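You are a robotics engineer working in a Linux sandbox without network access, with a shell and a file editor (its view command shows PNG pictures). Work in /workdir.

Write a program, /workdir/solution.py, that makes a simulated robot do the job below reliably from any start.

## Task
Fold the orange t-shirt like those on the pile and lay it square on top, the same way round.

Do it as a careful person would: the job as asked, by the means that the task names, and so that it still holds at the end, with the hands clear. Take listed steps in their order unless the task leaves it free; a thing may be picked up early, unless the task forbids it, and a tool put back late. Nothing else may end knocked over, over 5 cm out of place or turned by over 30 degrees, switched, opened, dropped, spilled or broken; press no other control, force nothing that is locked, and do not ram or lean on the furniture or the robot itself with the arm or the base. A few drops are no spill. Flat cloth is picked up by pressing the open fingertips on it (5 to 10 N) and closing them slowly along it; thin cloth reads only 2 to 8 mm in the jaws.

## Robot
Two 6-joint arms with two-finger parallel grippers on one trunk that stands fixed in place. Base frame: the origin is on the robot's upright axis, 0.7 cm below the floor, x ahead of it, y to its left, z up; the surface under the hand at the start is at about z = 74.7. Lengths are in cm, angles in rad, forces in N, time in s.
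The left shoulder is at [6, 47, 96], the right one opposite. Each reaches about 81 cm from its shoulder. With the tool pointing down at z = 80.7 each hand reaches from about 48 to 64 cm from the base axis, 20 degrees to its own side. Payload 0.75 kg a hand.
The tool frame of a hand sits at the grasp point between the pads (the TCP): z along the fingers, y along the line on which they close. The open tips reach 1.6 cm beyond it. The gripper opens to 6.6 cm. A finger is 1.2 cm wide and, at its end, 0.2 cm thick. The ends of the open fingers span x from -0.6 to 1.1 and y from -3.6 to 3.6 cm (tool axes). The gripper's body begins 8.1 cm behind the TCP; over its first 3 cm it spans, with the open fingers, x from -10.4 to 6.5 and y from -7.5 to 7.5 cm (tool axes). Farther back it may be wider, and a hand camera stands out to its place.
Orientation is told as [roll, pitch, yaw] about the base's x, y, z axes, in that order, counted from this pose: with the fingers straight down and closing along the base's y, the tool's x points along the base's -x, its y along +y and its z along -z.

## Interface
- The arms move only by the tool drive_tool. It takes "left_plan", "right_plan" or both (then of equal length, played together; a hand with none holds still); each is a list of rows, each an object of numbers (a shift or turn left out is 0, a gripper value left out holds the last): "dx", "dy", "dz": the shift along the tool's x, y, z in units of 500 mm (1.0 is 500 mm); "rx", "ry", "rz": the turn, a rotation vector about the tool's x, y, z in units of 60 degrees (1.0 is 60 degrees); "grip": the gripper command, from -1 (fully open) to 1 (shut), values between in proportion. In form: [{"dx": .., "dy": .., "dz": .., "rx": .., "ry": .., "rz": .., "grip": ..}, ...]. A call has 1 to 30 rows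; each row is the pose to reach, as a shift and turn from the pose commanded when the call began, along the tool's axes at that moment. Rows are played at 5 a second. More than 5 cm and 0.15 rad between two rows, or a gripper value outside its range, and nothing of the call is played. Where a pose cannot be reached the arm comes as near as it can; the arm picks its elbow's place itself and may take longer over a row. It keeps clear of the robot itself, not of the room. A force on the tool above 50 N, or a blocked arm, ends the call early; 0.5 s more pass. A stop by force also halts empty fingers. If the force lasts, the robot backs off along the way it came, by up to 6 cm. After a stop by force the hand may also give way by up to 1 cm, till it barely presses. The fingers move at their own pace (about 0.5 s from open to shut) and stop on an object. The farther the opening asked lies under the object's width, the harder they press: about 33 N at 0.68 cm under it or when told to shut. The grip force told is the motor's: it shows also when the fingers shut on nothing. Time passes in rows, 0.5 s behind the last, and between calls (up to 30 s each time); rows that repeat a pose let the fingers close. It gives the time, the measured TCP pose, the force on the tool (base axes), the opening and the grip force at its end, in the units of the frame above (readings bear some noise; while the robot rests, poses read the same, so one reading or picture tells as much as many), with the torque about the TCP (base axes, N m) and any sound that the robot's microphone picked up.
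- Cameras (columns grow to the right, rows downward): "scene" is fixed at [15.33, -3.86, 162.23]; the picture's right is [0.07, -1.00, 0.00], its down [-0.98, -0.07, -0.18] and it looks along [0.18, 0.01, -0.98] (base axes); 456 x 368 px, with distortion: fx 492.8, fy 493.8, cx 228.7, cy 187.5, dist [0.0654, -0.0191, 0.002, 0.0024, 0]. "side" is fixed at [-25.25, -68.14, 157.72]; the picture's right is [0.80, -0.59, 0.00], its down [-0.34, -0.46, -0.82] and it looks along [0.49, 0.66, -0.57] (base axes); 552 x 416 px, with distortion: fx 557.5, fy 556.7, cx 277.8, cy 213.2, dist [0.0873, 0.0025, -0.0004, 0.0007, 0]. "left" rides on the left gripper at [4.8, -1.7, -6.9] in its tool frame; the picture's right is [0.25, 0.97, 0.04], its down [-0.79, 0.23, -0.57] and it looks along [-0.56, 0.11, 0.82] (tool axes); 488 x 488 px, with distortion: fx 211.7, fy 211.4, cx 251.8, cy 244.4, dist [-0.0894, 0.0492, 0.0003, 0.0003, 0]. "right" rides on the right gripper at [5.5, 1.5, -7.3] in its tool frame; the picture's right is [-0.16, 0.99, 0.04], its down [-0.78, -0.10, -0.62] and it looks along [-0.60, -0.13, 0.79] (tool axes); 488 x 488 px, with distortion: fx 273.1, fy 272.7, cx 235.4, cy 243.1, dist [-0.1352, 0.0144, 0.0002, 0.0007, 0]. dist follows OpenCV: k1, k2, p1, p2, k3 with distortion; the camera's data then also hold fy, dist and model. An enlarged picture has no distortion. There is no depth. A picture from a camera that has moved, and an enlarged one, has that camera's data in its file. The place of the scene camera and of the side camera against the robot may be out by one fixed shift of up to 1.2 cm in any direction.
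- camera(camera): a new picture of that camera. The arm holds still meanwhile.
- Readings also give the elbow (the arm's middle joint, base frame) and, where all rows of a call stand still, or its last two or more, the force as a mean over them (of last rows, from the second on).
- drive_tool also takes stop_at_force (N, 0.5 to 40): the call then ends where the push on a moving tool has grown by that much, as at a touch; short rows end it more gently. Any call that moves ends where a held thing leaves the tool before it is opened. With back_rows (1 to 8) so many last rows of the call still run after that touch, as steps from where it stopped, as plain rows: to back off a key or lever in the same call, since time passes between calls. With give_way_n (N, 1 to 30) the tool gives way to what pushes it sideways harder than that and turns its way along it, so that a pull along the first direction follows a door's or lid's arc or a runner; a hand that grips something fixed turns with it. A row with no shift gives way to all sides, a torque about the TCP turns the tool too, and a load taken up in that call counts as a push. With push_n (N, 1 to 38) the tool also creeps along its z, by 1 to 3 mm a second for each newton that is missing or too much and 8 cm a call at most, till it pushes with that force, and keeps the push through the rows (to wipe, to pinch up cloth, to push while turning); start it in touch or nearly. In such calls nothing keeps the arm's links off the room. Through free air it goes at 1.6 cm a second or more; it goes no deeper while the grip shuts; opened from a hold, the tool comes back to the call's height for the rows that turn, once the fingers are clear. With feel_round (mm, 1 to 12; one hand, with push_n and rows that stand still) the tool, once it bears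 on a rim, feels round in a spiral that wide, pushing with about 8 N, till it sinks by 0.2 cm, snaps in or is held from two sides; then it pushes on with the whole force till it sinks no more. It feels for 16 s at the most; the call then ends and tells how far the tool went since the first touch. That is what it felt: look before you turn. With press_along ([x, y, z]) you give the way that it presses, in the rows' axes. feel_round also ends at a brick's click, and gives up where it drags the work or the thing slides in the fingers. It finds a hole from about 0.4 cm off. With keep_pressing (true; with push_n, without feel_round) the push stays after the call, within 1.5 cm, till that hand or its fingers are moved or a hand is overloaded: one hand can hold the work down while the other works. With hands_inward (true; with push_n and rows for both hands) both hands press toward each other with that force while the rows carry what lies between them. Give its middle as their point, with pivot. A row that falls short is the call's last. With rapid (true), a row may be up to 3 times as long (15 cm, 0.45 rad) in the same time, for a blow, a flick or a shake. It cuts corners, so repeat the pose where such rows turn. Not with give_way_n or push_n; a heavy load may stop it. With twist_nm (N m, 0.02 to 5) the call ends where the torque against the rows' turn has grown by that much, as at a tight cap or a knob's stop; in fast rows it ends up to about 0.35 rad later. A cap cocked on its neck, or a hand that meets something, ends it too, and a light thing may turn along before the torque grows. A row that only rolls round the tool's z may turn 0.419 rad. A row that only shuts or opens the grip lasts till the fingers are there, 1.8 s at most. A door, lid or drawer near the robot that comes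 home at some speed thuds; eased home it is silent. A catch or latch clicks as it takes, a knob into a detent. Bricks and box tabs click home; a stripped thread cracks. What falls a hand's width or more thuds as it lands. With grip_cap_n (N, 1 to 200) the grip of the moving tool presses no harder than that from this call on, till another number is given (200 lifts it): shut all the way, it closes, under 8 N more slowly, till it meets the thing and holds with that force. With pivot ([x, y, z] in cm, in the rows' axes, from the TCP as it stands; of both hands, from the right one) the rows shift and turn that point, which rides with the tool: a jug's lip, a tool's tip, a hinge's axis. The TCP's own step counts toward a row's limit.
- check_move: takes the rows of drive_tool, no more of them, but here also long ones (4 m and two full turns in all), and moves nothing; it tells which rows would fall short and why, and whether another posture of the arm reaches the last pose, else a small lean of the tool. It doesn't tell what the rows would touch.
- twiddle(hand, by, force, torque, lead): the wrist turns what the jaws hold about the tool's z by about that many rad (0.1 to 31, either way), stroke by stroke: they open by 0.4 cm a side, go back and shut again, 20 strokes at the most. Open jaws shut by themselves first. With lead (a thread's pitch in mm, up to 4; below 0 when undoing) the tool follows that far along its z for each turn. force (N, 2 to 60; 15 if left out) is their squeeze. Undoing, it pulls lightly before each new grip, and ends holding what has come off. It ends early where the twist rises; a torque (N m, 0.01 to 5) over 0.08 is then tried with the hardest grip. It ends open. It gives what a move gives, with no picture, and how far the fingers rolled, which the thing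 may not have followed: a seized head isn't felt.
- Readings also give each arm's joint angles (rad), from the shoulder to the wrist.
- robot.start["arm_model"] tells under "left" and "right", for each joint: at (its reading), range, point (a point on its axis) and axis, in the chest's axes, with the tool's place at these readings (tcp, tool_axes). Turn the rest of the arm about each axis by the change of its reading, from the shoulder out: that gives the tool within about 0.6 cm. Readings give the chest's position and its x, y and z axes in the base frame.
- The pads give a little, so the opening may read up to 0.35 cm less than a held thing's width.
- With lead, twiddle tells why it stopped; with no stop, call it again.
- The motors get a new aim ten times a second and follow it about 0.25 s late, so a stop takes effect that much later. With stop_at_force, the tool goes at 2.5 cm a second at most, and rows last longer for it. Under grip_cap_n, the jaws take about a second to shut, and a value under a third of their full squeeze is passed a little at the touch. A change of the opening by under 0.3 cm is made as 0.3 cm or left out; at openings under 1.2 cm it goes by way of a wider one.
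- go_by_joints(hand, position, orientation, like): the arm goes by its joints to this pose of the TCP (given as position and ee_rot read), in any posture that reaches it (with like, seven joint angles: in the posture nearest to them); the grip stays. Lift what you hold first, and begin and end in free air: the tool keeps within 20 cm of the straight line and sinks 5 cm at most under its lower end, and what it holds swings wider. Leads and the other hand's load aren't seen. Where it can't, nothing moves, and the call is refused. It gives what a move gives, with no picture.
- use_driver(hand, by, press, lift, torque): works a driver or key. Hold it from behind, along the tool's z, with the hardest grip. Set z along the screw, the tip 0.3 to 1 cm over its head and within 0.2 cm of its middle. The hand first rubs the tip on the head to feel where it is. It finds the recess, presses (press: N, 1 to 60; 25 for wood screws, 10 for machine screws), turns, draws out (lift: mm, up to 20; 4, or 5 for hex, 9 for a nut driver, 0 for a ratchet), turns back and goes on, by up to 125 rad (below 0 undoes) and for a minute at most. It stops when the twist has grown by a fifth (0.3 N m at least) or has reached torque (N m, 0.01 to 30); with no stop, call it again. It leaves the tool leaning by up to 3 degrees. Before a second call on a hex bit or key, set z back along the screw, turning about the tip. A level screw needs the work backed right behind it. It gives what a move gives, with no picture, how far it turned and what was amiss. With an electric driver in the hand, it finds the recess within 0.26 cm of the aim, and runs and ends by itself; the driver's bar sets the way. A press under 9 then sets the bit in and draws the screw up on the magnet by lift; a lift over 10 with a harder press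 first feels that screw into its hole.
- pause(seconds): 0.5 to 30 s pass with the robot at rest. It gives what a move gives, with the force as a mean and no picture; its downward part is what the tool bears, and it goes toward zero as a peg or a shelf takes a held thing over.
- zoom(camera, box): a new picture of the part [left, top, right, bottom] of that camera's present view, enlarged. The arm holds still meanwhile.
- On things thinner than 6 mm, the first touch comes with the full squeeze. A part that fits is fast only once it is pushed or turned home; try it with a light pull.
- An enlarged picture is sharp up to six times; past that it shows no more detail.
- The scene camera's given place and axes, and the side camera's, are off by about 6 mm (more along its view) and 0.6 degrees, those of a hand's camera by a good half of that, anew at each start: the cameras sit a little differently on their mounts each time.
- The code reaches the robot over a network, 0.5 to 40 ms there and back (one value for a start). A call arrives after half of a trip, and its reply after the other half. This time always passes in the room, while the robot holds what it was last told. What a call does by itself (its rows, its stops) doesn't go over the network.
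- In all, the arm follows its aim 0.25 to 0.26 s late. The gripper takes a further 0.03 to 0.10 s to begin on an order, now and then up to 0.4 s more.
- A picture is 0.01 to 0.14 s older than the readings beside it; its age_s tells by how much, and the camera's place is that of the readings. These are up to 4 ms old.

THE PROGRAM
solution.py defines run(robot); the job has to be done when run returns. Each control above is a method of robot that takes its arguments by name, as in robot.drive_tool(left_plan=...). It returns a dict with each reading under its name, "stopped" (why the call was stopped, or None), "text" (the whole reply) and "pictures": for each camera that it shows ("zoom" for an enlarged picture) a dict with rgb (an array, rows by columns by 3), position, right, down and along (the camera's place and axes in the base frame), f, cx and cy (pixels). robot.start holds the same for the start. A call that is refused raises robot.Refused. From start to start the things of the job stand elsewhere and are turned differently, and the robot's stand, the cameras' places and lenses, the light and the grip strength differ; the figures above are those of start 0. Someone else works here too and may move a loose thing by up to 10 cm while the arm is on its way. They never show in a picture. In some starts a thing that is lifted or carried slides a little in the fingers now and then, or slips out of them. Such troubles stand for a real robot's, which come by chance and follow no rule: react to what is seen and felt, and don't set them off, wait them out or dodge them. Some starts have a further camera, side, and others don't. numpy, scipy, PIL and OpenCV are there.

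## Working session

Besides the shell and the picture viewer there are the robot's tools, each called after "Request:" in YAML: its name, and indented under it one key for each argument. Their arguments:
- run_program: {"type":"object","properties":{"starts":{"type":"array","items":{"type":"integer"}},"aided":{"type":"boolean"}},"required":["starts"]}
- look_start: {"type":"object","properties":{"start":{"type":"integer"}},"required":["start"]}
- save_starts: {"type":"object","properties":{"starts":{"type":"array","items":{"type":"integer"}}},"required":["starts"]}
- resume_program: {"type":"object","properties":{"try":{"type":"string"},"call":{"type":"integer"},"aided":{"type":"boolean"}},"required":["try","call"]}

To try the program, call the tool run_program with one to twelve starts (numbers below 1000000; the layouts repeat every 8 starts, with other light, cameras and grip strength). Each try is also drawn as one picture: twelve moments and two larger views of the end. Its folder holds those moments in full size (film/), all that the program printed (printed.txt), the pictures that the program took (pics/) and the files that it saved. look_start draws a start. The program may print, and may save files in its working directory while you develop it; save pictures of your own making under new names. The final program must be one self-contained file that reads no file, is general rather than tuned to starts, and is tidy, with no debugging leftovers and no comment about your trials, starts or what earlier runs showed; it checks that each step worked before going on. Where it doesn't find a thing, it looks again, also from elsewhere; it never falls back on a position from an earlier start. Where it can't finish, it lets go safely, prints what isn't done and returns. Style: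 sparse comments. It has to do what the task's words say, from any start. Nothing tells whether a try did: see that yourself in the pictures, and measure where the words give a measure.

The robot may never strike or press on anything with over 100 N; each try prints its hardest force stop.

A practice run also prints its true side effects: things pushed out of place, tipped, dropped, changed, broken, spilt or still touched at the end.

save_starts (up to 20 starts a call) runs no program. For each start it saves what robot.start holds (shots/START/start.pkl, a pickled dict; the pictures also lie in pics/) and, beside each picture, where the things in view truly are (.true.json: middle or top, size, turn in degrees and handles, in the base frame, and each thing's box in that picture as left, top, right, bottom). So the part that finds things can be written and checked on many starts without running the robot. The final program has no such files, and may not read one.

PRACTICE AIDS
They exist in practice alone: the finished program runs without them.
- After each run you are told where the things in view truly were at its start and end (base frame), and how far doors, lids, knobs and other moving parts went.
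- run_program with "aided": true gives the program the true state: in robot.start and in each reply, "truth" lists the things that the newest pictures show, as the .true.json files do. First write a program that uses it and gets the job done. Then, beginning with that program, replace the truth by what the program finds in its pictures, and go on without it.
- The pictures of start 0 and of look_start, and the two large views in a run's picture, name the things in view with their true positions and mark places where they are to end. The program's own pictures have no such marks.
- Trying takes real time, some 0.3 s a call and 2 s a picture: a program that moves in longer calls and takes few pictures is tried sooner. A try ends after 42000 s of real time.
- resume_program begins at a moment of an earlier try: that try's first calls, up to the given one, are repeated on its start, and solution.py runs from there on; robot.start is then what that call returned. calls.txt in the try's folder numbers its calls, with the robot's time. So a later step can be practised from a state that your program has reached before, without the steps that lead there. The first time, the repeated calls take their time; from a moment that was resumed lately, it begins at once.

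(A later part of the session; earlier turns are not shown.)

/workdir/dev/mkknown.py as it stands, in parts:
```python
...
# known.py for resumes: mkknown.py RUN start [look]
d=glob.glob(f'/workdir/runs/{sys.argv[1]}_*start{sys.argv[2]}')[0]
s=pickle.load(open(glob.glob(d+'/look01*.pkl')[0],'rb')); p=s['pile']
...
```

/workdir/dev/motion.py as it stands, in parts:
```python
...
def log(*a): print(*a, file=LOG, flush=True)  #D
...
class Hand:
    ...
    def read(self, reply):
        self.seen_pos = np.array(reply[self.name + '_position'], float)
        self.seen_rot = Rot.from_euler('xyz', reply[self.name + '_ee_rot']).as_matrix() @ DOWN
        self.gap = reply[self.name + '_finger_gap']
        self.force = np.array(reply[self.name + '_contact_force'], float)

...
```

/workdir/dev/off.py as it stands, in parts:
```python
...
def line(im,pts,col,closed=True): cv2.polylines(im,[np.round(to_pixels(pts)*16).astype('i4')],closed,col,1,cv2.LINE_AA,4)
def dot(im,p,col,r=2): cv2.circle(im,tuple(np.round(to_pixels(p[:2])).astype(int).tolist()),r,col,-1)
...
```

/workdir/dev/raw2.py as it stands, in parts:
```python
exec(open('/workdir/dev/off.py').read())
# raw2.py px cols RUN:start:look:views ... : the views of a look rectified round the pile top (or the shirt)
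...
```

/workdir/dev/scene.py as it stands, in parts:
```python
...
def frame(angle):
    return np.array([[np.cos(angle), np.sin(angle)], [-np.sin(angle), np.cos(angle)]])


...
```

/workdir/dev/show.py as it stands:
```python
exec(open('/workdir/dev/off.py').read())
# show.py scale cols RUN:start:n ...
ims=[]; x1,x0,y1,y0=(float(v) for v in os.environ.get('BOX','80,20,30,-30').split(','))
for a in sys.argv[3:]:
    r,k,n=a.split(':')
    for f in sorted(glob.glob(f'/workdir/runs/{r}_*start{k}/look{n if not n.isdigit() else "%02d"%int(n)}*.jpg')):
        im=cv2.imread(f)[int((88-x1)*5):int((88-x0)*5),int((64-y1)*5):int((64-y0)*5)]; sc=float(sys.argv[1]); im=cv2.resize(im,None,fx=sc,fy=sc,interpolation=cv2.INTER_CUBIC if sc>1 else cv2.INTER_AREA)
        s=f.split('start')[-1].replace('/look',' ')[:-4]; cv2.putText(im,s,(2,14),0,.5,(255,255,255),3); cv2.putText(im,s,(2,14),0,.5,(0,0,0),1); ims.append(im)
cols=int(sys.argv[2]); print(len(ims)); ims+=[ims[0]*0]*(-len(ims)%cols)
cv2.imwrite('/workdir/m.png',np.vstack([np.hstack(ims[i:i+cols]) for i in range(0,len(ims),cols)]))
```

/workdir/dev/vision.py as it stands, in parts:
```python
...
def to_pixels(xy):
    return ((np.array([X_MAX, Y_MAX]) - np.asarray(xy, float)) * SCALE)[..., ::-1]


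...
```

View /workdir/m.png

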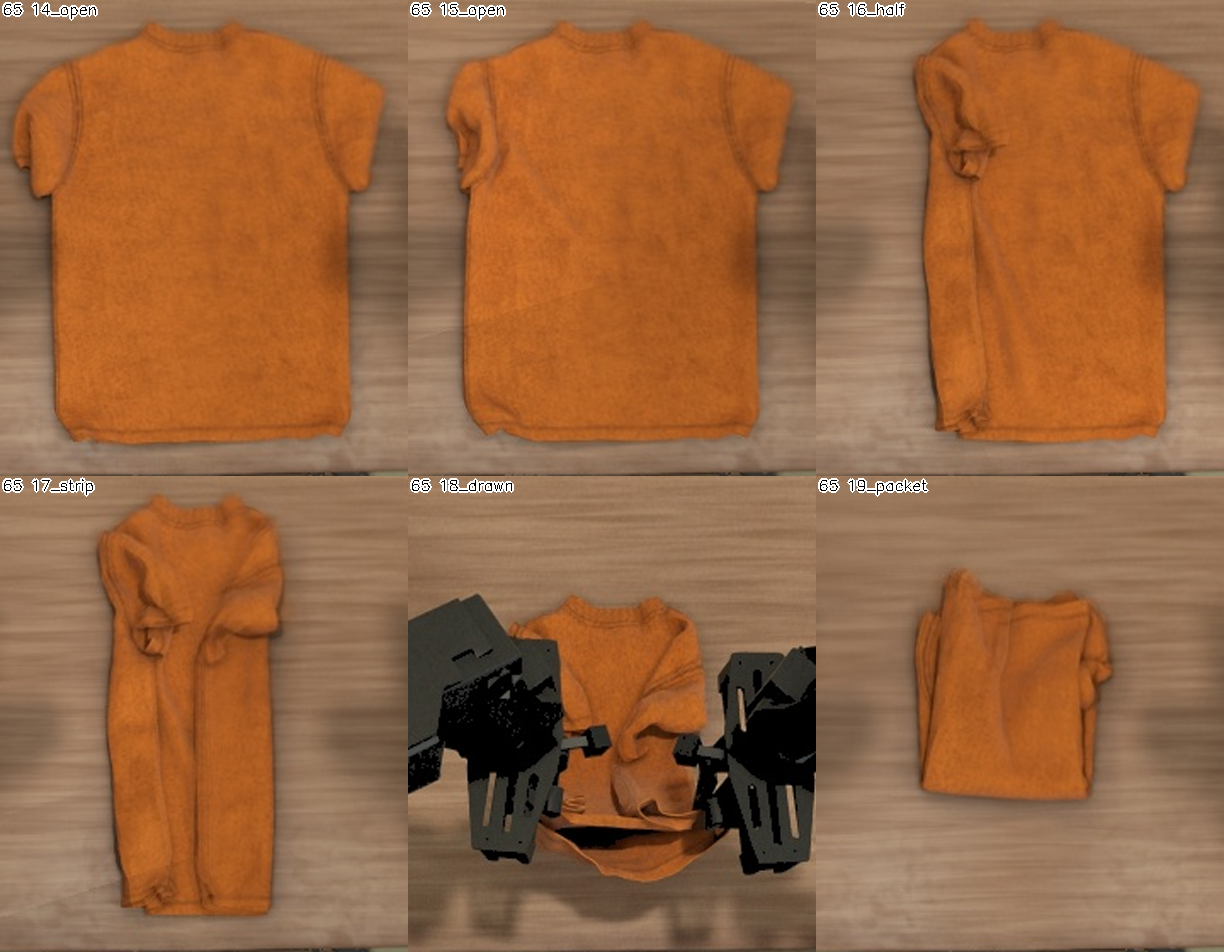

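```bash
cd /workdir/dev; A=$(for k in ../runs/040_*; do s=${k##*start}; awk -v s=$s '/^DO open_out/{f=1} /^SETBACK/{f=0} /^LOOK/&&$3=="open"&&f{printf "040:%s:%s ", s, $2; f=0}' $k/log.txt; done); echo $A; python3 show.py .8 5 $A; grep -h 'snap hung' ../runs/040_*/log.txt | cut -c1-170
```

```text
040:64:11 040:65:11 040:65:14 040:66:19 040:67:9 040:67:12 040:69:8 040:70:13 040:70:16 040:71:12 040:71:15 040:74:16 040:78:8 040:78:11 040:79:10
15
 snap hung [[55.9, -12.9, 124.8], [56.0, 16.3, 123.3], [59.2, 15.6, 87.6], [59.0, -13.5, 84.7]] [57.1, 4.0, 79.4] [0.35, 0.26]
 snap hung [[56.2, 13.8, 123.9], [55.2, -13.7, 125.4], [57.4, -22.4, 87.5], [59.4, 19.3, 86.3]] [53.7, 0.1, 77.9] [0.25, 0.25]
 snap hung [[55.3, -12.5, 125.3], [53.7, 15.4, 126.7], [64.7, 20.6, 90.7], [54.2, -13.8, 86.8]] [56.2, 3.7, 80.6] [0.34, 0.25]
 snap hung [[54.3, -13.3, 126.9], [54.4, 13.1, 127.3], [60.8, 21.0, 92.6], [58.1, -16.5, 88.7]] [58.9, 1.4, 82.7] [0.36, 0.34]
 snap hung [[56.6, 13.5, 122.9], [56.1, -13.4, 123.0], [59.2, -15.2, 83.9], [60.3, 17.4, 85.3]] [55.8, 1.8, 77.3] [0.23, 0.27]
 snap hung [[55.7, 13.3, 124.1], [55.6, -13.7, 124.2], [60.6, -17.7, 85.6], [57.4, 16.9, 84.8]] [55.8, -1.4, 77.4] [0.23, 0.25]
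 snap hung [[54.6, -12.6, 125.4], [55.3, 15.8, 121.5], [55.0, 18.9, 84.0], [53.9, -13.7, 85.7]] [57.5, 1.4, 77.5] [0.34, 0.23]
 snap hung [[54.5, 14.5, 125.4], [55.0, -12.9, 124.6], [57.0, -21.9, 88.4], [53.3, 23.3, 88.9]] [54.7, -2.3, 79.0] [0.22, 0.4]
 snap hung [[54.4, -13.8, 125.2], [54.3, 14.8, 125.7], [64.3, 13.6, 90.5], [58.2, -21.2, 89.4]] [55.7, 4.4, 81.1] [0.29, 0.29]
 snap hung [[55.8, 13.4, 123.7], [56.6, -13.3, 124.0], [59.4, -16.5, 85.2], [56.8, 18.1, 84.1]] [54.8, -1.3, 77.6] [0.22, 0.23]
 snap hung [[56.1, -13.1, 124.0], [55.0, 13.8, 123.3], [55.2, 21.2, 85.7], [56.3, -22.6, 87.4]] [56.7, -2.6, 77.1] [0.28, 0.2]
 snap hung [[55.9, -13.3, 122.6], [56.2, 13.1, 122.0], [56.2, 20.4, 84.6], [58.3, -16.6, 85.3]] [58.5, 1.3, 76.4] [0.37, 0.23]
 snap hung [[54.5, -15.0, 125.1], [55.4, 15.3, 123.8], [57.8, 20.3, 85.6], [56.7, -19.2, 87.8]] [57.9, -1.8, 78.3] [0.28, 0.2]
 snap hung [[57.3, -14.1, 122.6], [55.3, 13.0, 123.0], [56.2, 19.9, 84.9], [59.1, -17.0, 85.6]] [57.1, -0.8, 76.6] [0.28, 0.19]
 snap hung [[54.2, -13.8, 126.2], [53.2, 14.2, 126.2], [57.7, 15.9, 88.2], [60.0, -16.5, 89.8]] [58.0, -1.2, 81.1] [0.34, 0.31]
 snap hung [[55.9, 14.3, 123.0], [55.7, -12.8, 123.9], [58.0, -16.1, 84.8], [56.0, 21.0, 84.9]] [54.9, -2.0, 77.4] [0.24, 0.2]
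 snap hung [[54.1, -12.8, 125.8], [55.7, 15.4, 122.0], [55.4, 16.4, 86.0], [59.3, -12.8, 86.1]] [57.6, 3.2, 78.9] [0.34, 0.2]
 snap hung [[55.2, 13.0, 123.7], [56.0, -15.0, 123.2], [57.3, -21.4, 84.4], [59.2, 16.6, 84.7]] [56.1, -1.6, 77.4] [0.22, 0.29]
 snap hung [[56.6, 13.3, 122.1], [55.6, -13.3, 124.1], [58.9, -16.3, 86.3], [59.8, 19.0, 84.9]] [54.4, -1.9, 77.6] [0.26, 0.26]
 snap hung [[54.7, -12.0, 124.5], [55.0, 14.2, 123.0], [56.4, 16.2, 87.3], [59.7, -13.6, 87.2]] [56.1, 2.1, 79.5] [0.35, 0.26]
 snap hung [[56.3, 13.4, 122.6], [55.3, -13.3, 125.3], [58.1, -21.1, 86.9], [59.7, 13.5, 83.7]] [57.1, -3.8, 77.7] [0.25, 0.29]
 snap hung [[55.3, -13.9, 123.3], [53.5, 13.1, 125.5], [56.0, 19.7, 88.9], [52.5, -11.9, 84.4]] [57.1, 3.9, 79.3] [0.29, 0.29]
```

View /workdir/m.png

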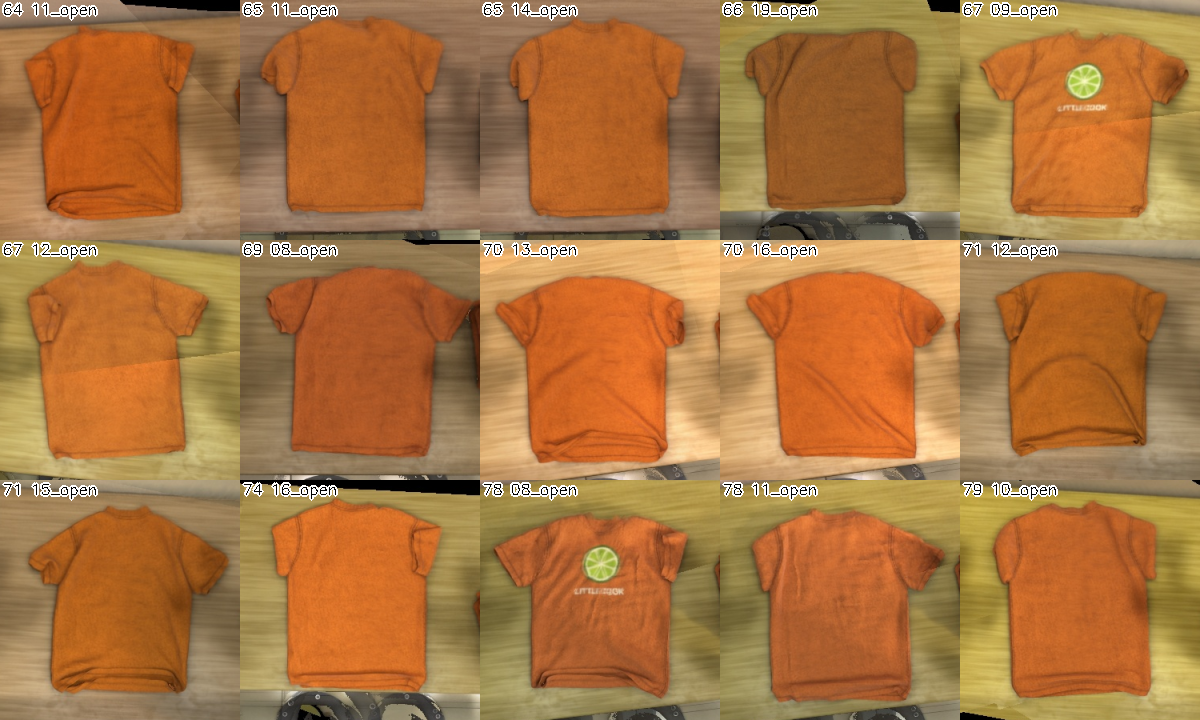

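```bash
cd /workdir/runs; for s in 68 77 66; do echo == $s; grep -A22 ' across area' 040_start$s/log.txt | awk '/SETBACK/{print; f=1} /across/{f=0} !f' | cut -c1-190 | head -24; done; cd ../dev;  BOX=80,16,56,-20 python3 show.py .62 5 $(for s in 64 65 66 67 68 74 77 78 79; do echo 040:$s:*across; done)
```

```text
== 68
LOOK 12 across area 877 [[55.2, -2.3, 74.8], [32.7, -1.0, 74.1], [30.6, 18.0, 74.2], [61.8, 16.0, 74.0]] [43.8, 18.6, 74.1] 0.49 real 2154
 slabs [[38.9, -41.4], [39.3, -41.0], [39.8, -40.0]]
pinch left [32.79  2.12] 48 [  0.   0. -42.]
pinch right [57.09  0.84] 80 [  0. -36.  32.]
  l t279.7 (3s) cmd [29.7 -1.3 79.7] err [ 0.1  0.4 -0.6] F [ 1.2 -0.5  2.6] gap 5.35 
  r t279.7 (3s) cmd [58.3 -3.8 79.2] err [-0.6  0.1 -0.8] F [0.7 0.7 3.5] gap 5.10 
  l t280.4 (7s) cmd [31.  -0.2 77. ] err [-0.3  0.1 -0.4] F [ 0.1 -0.6  1.8] gap 5.34 
  r t280.4 (7s) cmd [57.8 -2.2 76.7] err [-0.2 -0.8 -1. ] F [-7.9 -8.2  5.5] gap 5.09 
  l t281.2 (13s) cmd [31.4  0.1 76.9] err [-0.5  0.1 -0.6] F [ 1.3 -2.8  2.6] gap 5.34 
  r t281.2 (13s) cmd [57.4 -1.4 76.9] err [-0.1 -0.7 -1.1] F [-7.4 -8.   4.3] gap 5.09 
  l t283.7 (53s) cmd [33.1  2.  76.9] err [-1.1 -0.9 -1.1] F [ 0.8 -8.4  7.1] gap 0.29 {'push_n': 6}
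  r t283.7 (53s) cmd [56.   0.8 76.9] err [ 1.  -0.5 -1.2] F [-7.4 -9.8  8.6] gap 0.00 {'push_n': 6}
SETBACK a hand has no hold of the cloth
== 77
LOOK 8 across area 948 [[53.8, -2.2, 74.0], [29.0, -3.2, 74.0], [26.2, 27.3, 74.1], [59.7, 17.4, 74.1]] [42.3, 16.9, 74.0] 0.53 real 1469
 slabs [[53.6, -40.1], [53.7, -39.7], [54.3, -38.5]]
pinch left [29.21  0.66] 99 [0. 0. 9.]
pinch right [54.59  1.97] 75 [  0. -36.  21.]
  l t180.2 (3s) cmd [29.9 -3.9 79.7] err [ 0.   0.2 -0.6] F [ 0.6 -1.3  2.8] gap 5.19 
  r t180.2 (3s) cmd [54.9 -2.9 79.2] err [-0.1 -0.4 -0.7] F [1.1 0.7 2.6] gap 5.10 
  l t181.0 (9s) cmd [29.6 -2.1 77. ] err [-0.4  0.  -1.2] F [  4.1 -11.    1.4] gap 5.22 
  r t181.0 (9s) cmd [54.2 -0.6 76.6] err [ 0.1 -0.9 -0.6] F [-6.8 -9.3  5.2] gap 5.08 
  l t181.7 (15s) cmd [30.  -1.9 77.5] err [-0.8  0.1 -1.7] F [  3.5 -11.6  -2.2] gap 5.24 
  r t181.7 (15s) cmd [54.1 -0.1 76.4] err [ 0.4 -0.9 -0.5] F [-6.8 -9.5  7.8] gap 5.08 
  l t184.2 (54s) cmd [29.6  0.6 77.5] err [-0.3 -0.6 -1.7] F [ 3.9 -9.   7.3] gap 0.59 {'push_n': 6}
  r t184.2 (54s) cmd [53.1  2.3 76.4] err [ 1.  -0.8 -0.4] F [ -8.1 -10.9   9.4] gap 0.00 {'push_n': 6}
SETBACK a hand has no hold of the cloth
== 66
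LOOK 9 across area 805 [[54.0, -1.1, 74.5], [32.2, -2.1, 74.2], [27.1, 19.3, 74.1], [62.2, 18.0, 74.0]] [45.2, 15.6, 73.9] 0.46 real 1816
 slabs [[42.4, -40.5], [42.7, -40.5], [43.3, -39.5]]
pinch left [32.69  1.4 ] 77 [  0.   0. -13.]
pinch right [54.45  2.36] 74 [  0. -38.  21.]
  l t213.9 (2s) cmd [33.2  1.1 94.1] err [-0. -0. -0.] F [-5.1  9.7 -1.5] gap 5.50 
  r t213.9 (2s) cmd [53.  -5.  91.6] err [-0. -0. -0.] F [-7.9 -7.7 -1.3] gap 5.50 
  ! None ['left hand out of reach, approached as far as the arm can: row 8 (row 8: the arm would meet the other arm; short by 2.1 cm and 0.017 rad)']
SETBACK an arm could not get to the cloth
LOOK 17 across area 889 [[53.0, -1.4, 75.0], [31.6, -2.5, 74.2], [29.1, 18.4, 74.1], [60.9, 18.8, 73.8]] [44.2, 18.5, 73.9] 0.5 real 3453
 slabs [[42.4, -40.5], [42.7, -40.5], [43.3, -39.5]]
pinch left [31.43  1.22] 101 [ 0.  0. 11.]
pinch right [54.64  2.3 ] 71 [  0. -33.  33.]
  l t369.7 (3s) cmd [32.3 -3.3 79.5] err [ 0.1  0.4 -0.8] F [ 2.1 -1.7  2.7] gap 5.35 
  r t369.7 (3s) cmd [56.  -2.3 79.1] err [-0.5  0.1 -0.7] F [1.1 2.2 2.3] gap 5.10 
  l t370.4 (6s) cmd [31.9 -1.7 77. ] err [-0.3  0.5 -1.7] F [ 4.9 -9.8 -0.8] gap 5.35 
  r t370.4 (6s) cmd [55.4 -0.7 76.6] err [ 0.1 -0.8 -0.8] F [-8.  -8.8  5.4] gap 5.08 
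  l t371.1 (13s) cmd [32.2 -1.8 77.9] err [-0.8  1.  -2.5] F [-1.  -0.1 -3.8] gap 5.35 
  r t371.1 (13s) cmd [54.8  0.2 76.6] err [ 0.3 -0.9 -0.8] F [ -7.3 -10.2   5.6] gap 5.08 
  l t373.6 (44s) cmd [31.7  0.8 77.9] err [-0.4 -0.6 -2.6] F [ 3.9 -9.   7.8] gap 0.36 {'push_n': 6}
  r t373.6 (44s) cmd [53.4  2.4 76.6] err [ 1.  -0.8 -0.8] F [ -6.8 -11.7   8.8] gap 0.23 {'push_n': 6}
  l t378.5 (63s) cmd [ 54.   14.8 127.3] err [ 0.1 -0.2 -4. ] F [-8.3  5.9 -6.7] gap 0.34 
  r t378.5 (63s) cmd [ 54.  -14.8 127.3] err [ 0.8  0.9 -2.7] F [ 1.9  2.3 -1.4] gap 0.23 
 snap hung [[54.6, -12.6, 125.4], [55.3, 15.8, 121.5], [55.0, 18.9, 84.0], [53.9, -13.7, 85.7]] [57.5, 1.4, 77.5] [0.34, 0.23]
  l t382.5 (40s) cmd [32.6 14.1 78.8] err [ 0.   0.1 -2.6] F [ 0.3 -0.9  1.9] gap 0.32 {'rapid': True}
9
```

View /workdir/m.png

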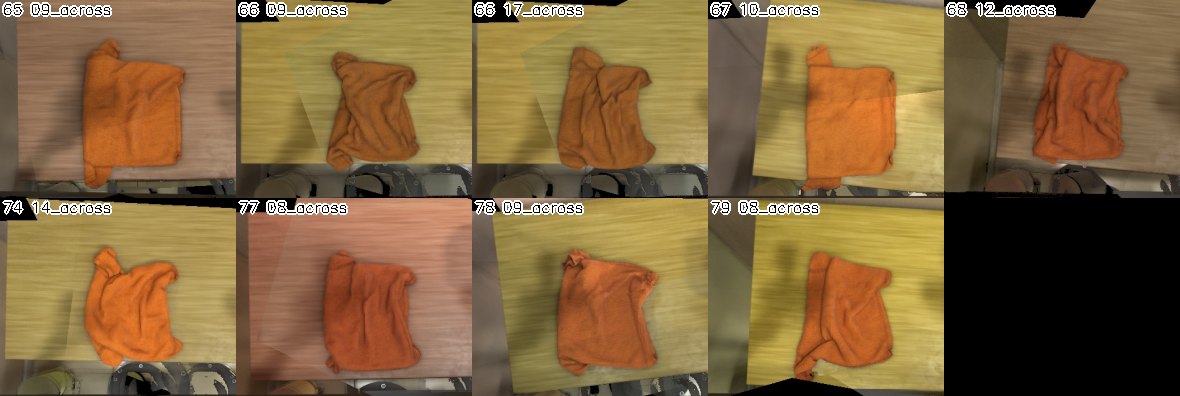

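```bash
cd /workdir/dev; cat var.py ed.py t_full.py mock.py off.py; cd ../runs; for s in 68 71; do grep -B12 'no hold' 040_start$s/log.txt | grep -E '^pinch|push_n|LOOK' | cut -c1-170; done
```

```text
V = 'c'
def sub(f,a,b):
    f='/workdir/dev/'+f; s=open(f).read(); assert s.count(a)==1,(f,a,s.count(a)); open(f,'w').write(s.replace(a,b))
import sys; sys.path.insert(0,'/workdir/dev')
from mock import *
ns=load(); J=ns['Job']
H=ns['HALF']; F=np.vstack([H,H[::-1]*[1,-1]])
A=F.copy(); A[:,1]=A[:,1].clip(None,9.5); B=A.copy(); B[:,1]=B[:,1].clip(-9.5); P=B.copy(); P[:,0]=P[:,0].clip(-22.6); T=F.copy(); T[:,0]=T[:,0].clip(None,-14)
D=np.vstack([H[:7],[[-14,-26.3]],H[2::-1]*[1,-1]])
PILES=list(zip([(49.4,-36.4),(48.4,-26.4),(41.8,-33.2),(47,-44.6),(38.6,-38),(53.8,-19.7),(50.9,-34.5),(42.7,-45.1)], [24,-36,41,-83,48,-2,18,33]))
def state(poly):
    m.shapes=[(np.array(poly,float),ORANGE)] if poly is not None else []; m.tee=dict(name='orange t-shirt',top_z=76,corners=[[0,0,0]],own_corners=[],neck=[49,39,0],lies_open=.5)
def after(name,then):
    f=getattr(J,name)
    def g(self,*a,**k):
        r=f(self,*a,**k); then(self,*a); return r
    setattr(J,name,g)
after('trail',lambda s,h,*a: state(np.array([[40,-6],[48,6],[46,24],[34,24],[33,6]])*[1,h.side]))
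def taut(s):
    m.n+=1; state(place((D-D[6])*[1,-1],[28.5,-26],.65) if m.n==1 else place(T,[14.5,0],np.pi))
after('lay_taut',taut)
def hem(s):
    m.k+=1; state(place(F,[73,m.y],m.a))
    if m.k==1: m.shapes.append((np.array([[58+4*np.cos(a),4*np.sin(a)] for a in np.arange(0,6.2,.3)]),(160,200,80)))
after('lay_by_hem',hem)
f0=J.look
def lk(self,tag,*a):
    if tag=='across': state([[27,-5],[57,-5],[56,25],[28,25]])
    return f0(self,tag,*a)
J.look=lk
after('fold_side',lambda s,si,p,sign,*a: state(place(A if sign>0 else B,[73,m.y],m.a)))
after('fold_hem',lambda s,*a: state(place(P,[60,m.y],m.a)))
def sl(self,hand,a,b,h):
    if hand.side<0: m.pile=(b.origin-2*ns['unit'](b.origin-a.origin),b.angle)
    else: state(place(P,b.world([11.3,0]),b.angle))
after('slide',sl)
after('lay_on_pile',lambda s,*a: state(None))
after('push_pile',lambda s,*a: setattr(m,'pile',(s.pile.centre*1.,s.pile.angle)))
for k in map(int,sys.argv[1]):
    print('layout',k); m=Mock(); m.n=m.k=0; m.y=2*(k%3-1); m.a=.04*(k%3-1); m.pile=np.array(PILES[k][0]),np.radians(PILES[k][1]); state([[40,0],[56,2],[58,18],[42,20]]); ns['run'](m)
"""Kinematic stand-in for the robot: only for catching Python errors and refused rows."""
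import pickle, numpy as np, cv2, os, sys
from scipy.spatial.transform import Rotation as Rot
DOWN = np.diag([-1., 1., -1.])
sys.path.insert(0,'/workdir/dev'); from ik import ik, LIM
import traceback
def where(): return [f'{f.name}:{f.lineno}' for f in traceback.extract_stack() if f.filename=='solution.py' and f.name not in ('play','move','carry','run','main','steer')]
class Refused(Exception): pass
class Mock:
    Refused = Refused
    def __init__(self, k=0):
        self.start = pickle.load(open(f'/workdir/shots/{k}/start.pkl', 'rb')); s = self.start
        self.z = 74.2; self.clock = 0
        self.pose = {h: [np.array(s[h + '_position']), Rot.from_euler('xyz', s[h + '_ee_rot']).as_matrix() @ DOWN, -1.] for h in ('left', 'right')}
        self.mount = {}; self.q = {h: ik(h, *self.pose[h][:2]) for h in self.pose}; self.said = set()
        for h in self.pose:
            p, R, _ = self.pose[h]; c = s['pictures'][h]
            self.mount[h] = {k: R.T @ (np.array(c[k]) - (p if k == 'position' else 0)) for k in ('position', 'right', 'down', 'along')}
        rng = np.random.default_rng(0); n = cv2.GaussianBlur(rng.normal(size=(1200, 1800)).astype('f4'), (0, 0), 9, sigmaY=2.); n /= n.std()
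        self.wood = (np.array([200, 170, 120]) * (1 + .05 * n[..., None])).astype('f4')
        self.wood[~self.poly([[22, -60], [80, -60], [80, 48], [22, 48]])] = 60
        self.pile = np.array([48., -36]), .4
        self.shapes = []; self.tee = None; self.on_release = lambda: None
    def say(self, *a):
        k = (a[0], a[1], str(where()))
        if k not in self.said: self.said.add(k); print(*a, where())
    def px(self, p): return ((np.array([110, 90]) - np.asarray(p, float)) * 10)[..., ::-1]
    def poly(self, p):
        m = np.zeros((1200, 1800), 'u1'); cv2.fillPoly(m, [self.px(p).astype('i4')], 1); return m > 0
    def reply(self, **kw):
        r = dict(stopped=None, text='', clock=self.clock); r.update(kw)
        for h, (p, R, g) in self.pose.items():
            q = p.copy(); q[2] = max(q[2], self.z + 1.6 * -R[2, 2])
            r.update({h + '_position': q.tolist(), h + '_ee_rot': Rot.from_matrix(R @ DOWN.T).as_euler('xyz').tolist(), h + '_finger_gap': max(.4, 3.3 * (1 - g)), h + '_contact_force': [0, 0, 0]})
        return r
    def drive_tool(self, left_plan=None, right_plan=None, **o):
        stopped = None; released = False
        if left_plan and right_plan: assert len(left_plan) == len(right_plan)
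        for h, plan in (('left', left_plan), ('right', right_plan)):
            if not plan: continue
            assert 1 <= len(plan) <= 30
            p0, R0, g0 = self.pose[h]; sh = np.array([6, 47 if h == 'left' else -47, 96]); k = 3 if o.get('rapid') else 1
            for row in plan:
                p = p0 + R0 @ np.array([row['dx'], row['dy'], row['dz']]) * 50; R = R0 @ Rot.from_rotvec(np.array([row['rx'], row['ry'], row['rz']]) * np.pi / 3).as_matrix()
                assert np.linalg.norm(p - self.pose[h][0]) <= 5 * k and Rot.from_matrix(R.T @ self.pose[h][1]).magnitude() <= .15 * k and abs(row['grip']) <= 1, (h, p, self.pose[h][0], Rot.from_matrix(R.T @ self.pose[h][1]).magnitude())
                if np.linalg.norm(p - 20 * R[:, 2] - sh) > 60.2: self.say('out of reach', h, p)
                q = ik(h, p, R, self.q[h]); bad = (q < LIM[:, 0] + .02) | (q > LIM[:, 1] - [0, 0, 0, .1, .05, .1]) | (abs(q) > 2.95)
                if bad[[0, 1, 3, 4, 5]].any(): self.say('limit', h, np.flatnonzero(bad) + 1, p.round(), q.round(2))
                if abs(q[4]) < .2: self.say('singular', h, p.round(), q.round(2))
                if abs(q - self.q[h]).max() > .6: self.say('fast', h, p.round(), q.round(2))
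                self.q[h] = q
                self.pose[h] = [p, R, row['grip']]
                if o.get('stop_at_force') and p[2] < self.z + 1.6: stopped = 'force'; break
            released |= g0 > .9 and self.pose[h][2] < .5
        self.clock += len(left_plan or right_plan) * .2 + .5
        if released: self.on_release()
        return self.reply(stopped=stopped)
    def go_by_joints(self, hand, position, orientation):
        self.pose[hand][:2] = np.array(position), Rot.from_euler('xyz', orientation).as_matrix() @ DOWN; self.q[hand] = ik(hand, *self.pose[hand][:2]); return self.reply()
    def zoom(self, camera, box):
        c = dict(self.start['pictures'][camera])
        if camera in self.pose:
            p, R, _ = self.pose[camera]; c.update({k: R @ v + (p if k == 'position' else 0) for k, v in self.mount[camera].items()})
        w, h = 2 * (box[2] - box[0]), 2 * (box[3] - box[1]); f, cx, cy = 2 * c['f'], 2 * (c['cx'] - box[0]), 2 * (c['cy'] - box[1])
        u, v = np.meshgrid(np.arange(w), np.arange(h)); d = ((u - cx) / f)[..., None] * np.array(c['right']) + ((v - cy) / f)[..., None] * np.array(c['down']) + np.array(c['along']); e = np.array(c['position'])
        def hit(z): return e[:2] + d[..., :2] * ((z - e[2]) / np.minimum(d[..., 2], -.01))[..., None]
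        tex = self.wood.copy()
        for pts, col in self.shapes: tex[self.poly(pts)] = col
        q = self.px(hit(self.z)).astype('f4'); rgb = cv2.remap(tex, q[..., 0], q[..., 1], cv2.INTER_LINEAR, borderValue=(60, 60, 60))
        ce, a = self.pile; A = np.array([[np.cos(a), np.sin(a)], [-np.sin(a), np.cos(a)]])
        for hh in (0, 1.4, 2.8, 4.2, 5.6):
            l = (hit(self.z + hh) - ce) @ A.T; rgb[(abs(l) < [10.8, 9.7]).all(-1)] = (200, 105, 45)
        rgb[np.linalg.norm(l - [-3.6, 0], axis=-1) < 4.3] = (160, 200, 80)
        out = dict(rgb=rgb.clip(0, 255).astype('u1'), f=f, cx=cx, cy=cy, **{k: c[k] for k in ('position', 'right', 'down', 'along')})
        return self.reply(pictures={'zoom': out}, truth=[self.tee] if self.tee else [])
    def camera(self, camera):
        r = self.zoom(camera, [0, 0, 244, 244]); r['pictures'][camera] = r['pictures']['zoom']; return r
ORANGE = (200, 105, 45)
HALF = np.array([[0, 5.5], [-3.5, 15], [-9, 23.5], [-17, 19], [-15, 15.5], [-43, 16]]); FLAT = np.vstack([HALF, HALF[::-1] * [1, -1]])
DIAG = np.vstack([HALF, [[-15, -16], [-9, -23.5], [-3.5, -15], [0, -5.5]]])
def place(p, xy, a): return np.array(p) @ np.array([[np.cos(a), np.sin(a)], [-np.sin(a), np.cos(a)]]) + xy
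def load():
    os.makedirs('/tmp/mock', exist_ok=True); os.chdir('/tmp/mock'); ns = {}; exec(compile(open('/workdir/solution.py').read(), 'solution.py', 'exec'), ns); return ns
import os,sys,glob; os.makedirs('/tmp/mock',exist_ok=True); os.chdir('/tmp/mock')
for _f in ('motion','vision','scene','shirt','job'): exec(compile(open(f'/workdir/dev/{_f}.py').read(),_f+'.py','exec'))
def load_views(d):
    V=[]
    for tiles,tool,e in d['views']:
        v=View([{**t,'rgb':cv2.imdecode(t['rgb'],1)} for t in tiles],tool); v.error=e; V.append(v)
    return V
def load_look(f,full=False):
    d=pickle.load(open(f,'rb')); p=d['pile']; d['pile']=Block(p['centre'],p['angle'],p['length'],p['width'],p['height'])
    if full:
        V=load_views(d); top=polygon(d['table'])
        for v in V: v.classify(d['z'],top)
        s=Sight(V,d['z'],top,d['pile'])
    else:
        s=Sight.__new__(Sight); s.mask=np.unpackbits(d['mask']).reshape(GRID.shape[:2])>0; s.area=area(s.mask)
        s.depth=blur(ndimage.distance_transform_edt(s.mask)-ndimage.distance_transform_edt(~s.mask),.3)/SCALE
    d['im']=cv2.imread(f[:-3]+'jpg'); d['tee']=next((t for t in d['truth'] if 'own_corners' in t),None)
    if not full:
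        c=chroma(d['im'][...,::-1]); s.green=morph((c[...,0]<-.02)&(c[...,1]>.2),cv2.MORPH_CLOSE,.6)&s.mask
    return s,d
def line(im,pts,col,closed=True): cv2.polylines(im,[np.round(to_pixels(pts)*16).astype('i4')],closed,col,1,cv2.LINE_AA,4)
def dot(im,p,col,r=2): cv2.circle(im,tuple(np.round(to_pixels(p[:2])).astype(int).tolist()),r,col,-1)
def sheet(ims,cols,sc=1,box=(52,-26)):
    ims=[cv2.resize(i[30:360,(64-box[0])*5:(64-box[1])*5],None,fx=sc,fy=sc,interpolation=cv2.INTER_AREA if sc<1 else cv2.INTER_CUBIC) for i in ims]; ims+=[ims[0]*0]*(-len(ims)%cols)
    cv2.imwrite('/workdir/m.png',np.vstack([np.hstack(ims[i:i+cols]) for i in range(0,len(ims),cols)]))
def text(im,s,row=0): cv2.putText(im,s,(66,48+18*row),0,.55,(255,255,255),3); cv2.putText(im,s,(66,48+18*row),0,.55,(0,0,0),1)
LOOK 4 room area 329 [[37.5, -8.2, 74.1], [39.8, -16.2, 74.3], [44.6, -17.0, 74.0], [40.2, 1.5, 74.0]] [56.5, -9.6, 75.2] 0.2 real 244
pinch right [ 54.41 -12.91] -157 [  0. -22.  97.]
  r t108.7 (58s) cmd [ 55.2 -13.2  77.4] err [-0.1 -0.3 -1.9] F [6.6 2.  2.4] gap 0.00 {'push_n': 6}
LOOK 12 across area 877 [[55.2, -2.3, 74.8], [32.7, -1.0, 74.1], [30.6, 18.0, 74.2], [61.8, 16.0, 74.0]] [43.8, 18.6, 74.1] 0.49 real 2154
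pinch left [32.79  2.12] 48 [  0.   0. -42.]
pinch right [57.09  0.84] 80 [  0. -36.  32.]
  l t283.7 (53s) cmd [33.1  2.  76.9] err [-1.1 -0.9 -1.1] F [ 0.8 -8.4  7.1] gap 0.29 {'push_n': 6}
  r t283.7 (53s) cmd [56.   0.8 76.9] err [ 1.  -0.5 -1.2] F [-7.4 -9.8  8.6] gap 0.00 {'push_n': 6}
  l t340.7 (56s) cmd [47.5  2.2 77.1] err [-0.6 -1.2 -1.2] F [ 5.6 -9.8  7.2] gap 0.28 {'push_n': 6}
LOOK 15 trail area 491 [[36.0, 6.6, 75.1], [42.5, 2.8, 74.1], [42.5, -9.2, 74.1], [42.1, 19.8, 102.8]] [40.8, 10.5, 78.5] 0.23 real 2923
pinch right [ 46.79 -10.36] 111 [ 0.  0. 21.]
  r t354.7 (43s) cmd [47.4 -9.9 77.4] err [ 0.1 -0.8 -1.8] F [-7.4 -7.5  6. ] gap 0.12 {'push_n': 6}
LOOK 1 survey area 256 [[33.2, 1.2, 73.3], [40.7, -3.5, 73.6], [42.7, -4.0, 73.3], [35.6, 7.8, 73.3]] [49.4, -0.1, 73.3] 0.17 real 94
pinch left [47.41 -0.56] 145 [  0. -24. -79.]
  l t44.1 (84s) cmd [46.8  0.2 75.1] err [ 1.8 -0.1  0.4] F [ 5.2 -2.8  7.5] gap 0.00 {'push_n': 6}
LOOK 2 open area 269 [[30.7, 1.4, 73.3], [37.6, -3.9, 73.6], [39.6, -4.4, 73.3], [33.5, 8.1, 73.3]] [45.9, -1.7, 73.6] 0.17 real 309
pinch left [44.19 -2.83] 105 [  0. -22. -26.]
  l t65.9 (74s) cmd [43.4 -2.9 76.3] err [-0.3 -1.1 -0.9] F [-1.9 -1.6  8.2] gap 0.00 {'push_n': 6}
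pinch left [55.87 14.53] -123 [ -0.  -3. -33.]
pinch right [ 59.3 -14.2] 138 [  0. -14.  48.]
  l t219.7 (53s) cmd [56.4 14.1 77.1] err [ 0.4  0.9 -2. ] F [-8.7  6.4  9.2] gap 0.31 {'push_n': 6}
  r t219.7 (53s) cmd [ 59.  -14.2  76.6] err [ 1.  -1.1 -1.7] F [-6.2 -5.5  8.5] gap 0.00 {'push_n': 6}
```

```bash
cd /workdir/dev; cat > t_miss.py <<'F'
exec(open('/workdir/dev/off.py').read())
import re
ims=[]
for k in sorted(glob.glob(f'/workdir/runs/{sys.argv[1]}_*')):
    P={}
    for l in open(k+'/log.txt'):
        if l.startswith('LOOK'): n=int(l.split()[1])
        if l.startswith('pinch') and 'None' not in l: P[l.split()[1][0]]=[float(v) for v in re.findall(r'-?\d+\.?\d*',l)]
        if "'push_n': 6" in l and float(l.split('gap')[1].split()[0])<=.12:
            x,y,w,_,t,yaw=P[l.split()[0]][:6]; im=cv2.imread(glob.glob(k+'/look%02d*.jpg'%n)[0]); d=frame(np.radians(yaw))[1]; d*=np.sign(d@frame(np.radians(w))[0])
            p=np.array([x,y]); line(im,[p,p-5.4*d],(255,255,255),False); dot(im,p,(255,0,0),1); u,v=to_pixels(p).astype(int)
            im=cv2.resize(np.pad(im,((70,70),(70,70),(0,0)))[v:v+140,u:u+140],None,fx=2,fy=2,interpolation=cv2.INTER_CUBIC); cv2.putText(im,f"{k.split('start')[1]} {n} {l.split()[0]} t{t:.0f}",(2,14),0,.5,(0,0,0),1); ims.append(im)
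ims+=[ims[0]*0]*(-len(ims)%4); cv2.imwrite('/workdir/m.png',np.vstack([np.hstack(ims[i:i+4]) for i in range(0,len(ims),4)]))
F
python3 t_miss.py 040; cat ../runs/040_*/log.txt | grep -c "push_n': 6"; awk '/^LOOK 1 /,/^LOOK 3 /' ../runs/040_start71/log.txt | grep -E -B3 'push_n' | cut -c1-130
```

```text
152
pinch left [47.41 -0.56] 145 [  0. -24. -79.]
  l t40.6 (16s) cmd [51.9  1.3 79. ] err [0.4 0.3 0.5] F [-1.7  1.6  1.7] gap 5.70 
  l t41.6 (17s) cmd [49.5  0.7 75.1] err [0.6 0.1 0.7] F [ 3.1 -1.2  2. ] gap 5.70 
  l t44.1 (84s) cmd [46.8  0.2 75.1] err [ 1.8 -0.1  0.4] F [ 5.2 -2.8  7.5] gap 0.00 {'push_n': 6}
--
pinch left [44.19 -2.83] 105 [  0. -22. -26.]
  l t62.4 (18s) cmd [41.3 -6.8 79. ] err [-0.   0.5 -0.6] F [ 2.2 -1.6  2. ] gap 5.70 
  l t63.4 (26s) cmd [42.2 -5.4 76.3] err [-0.3  0.3 -0.7] F [-1.7  2.2  3.9] gap 5.39 
  l t65.9 (74s) cmd [43.4 -2.9 76.3] err [-0.3 -1.1 -0.9] F [-1.9 -1.6  8.2] gap 0.00 {'push_n': 6}
```

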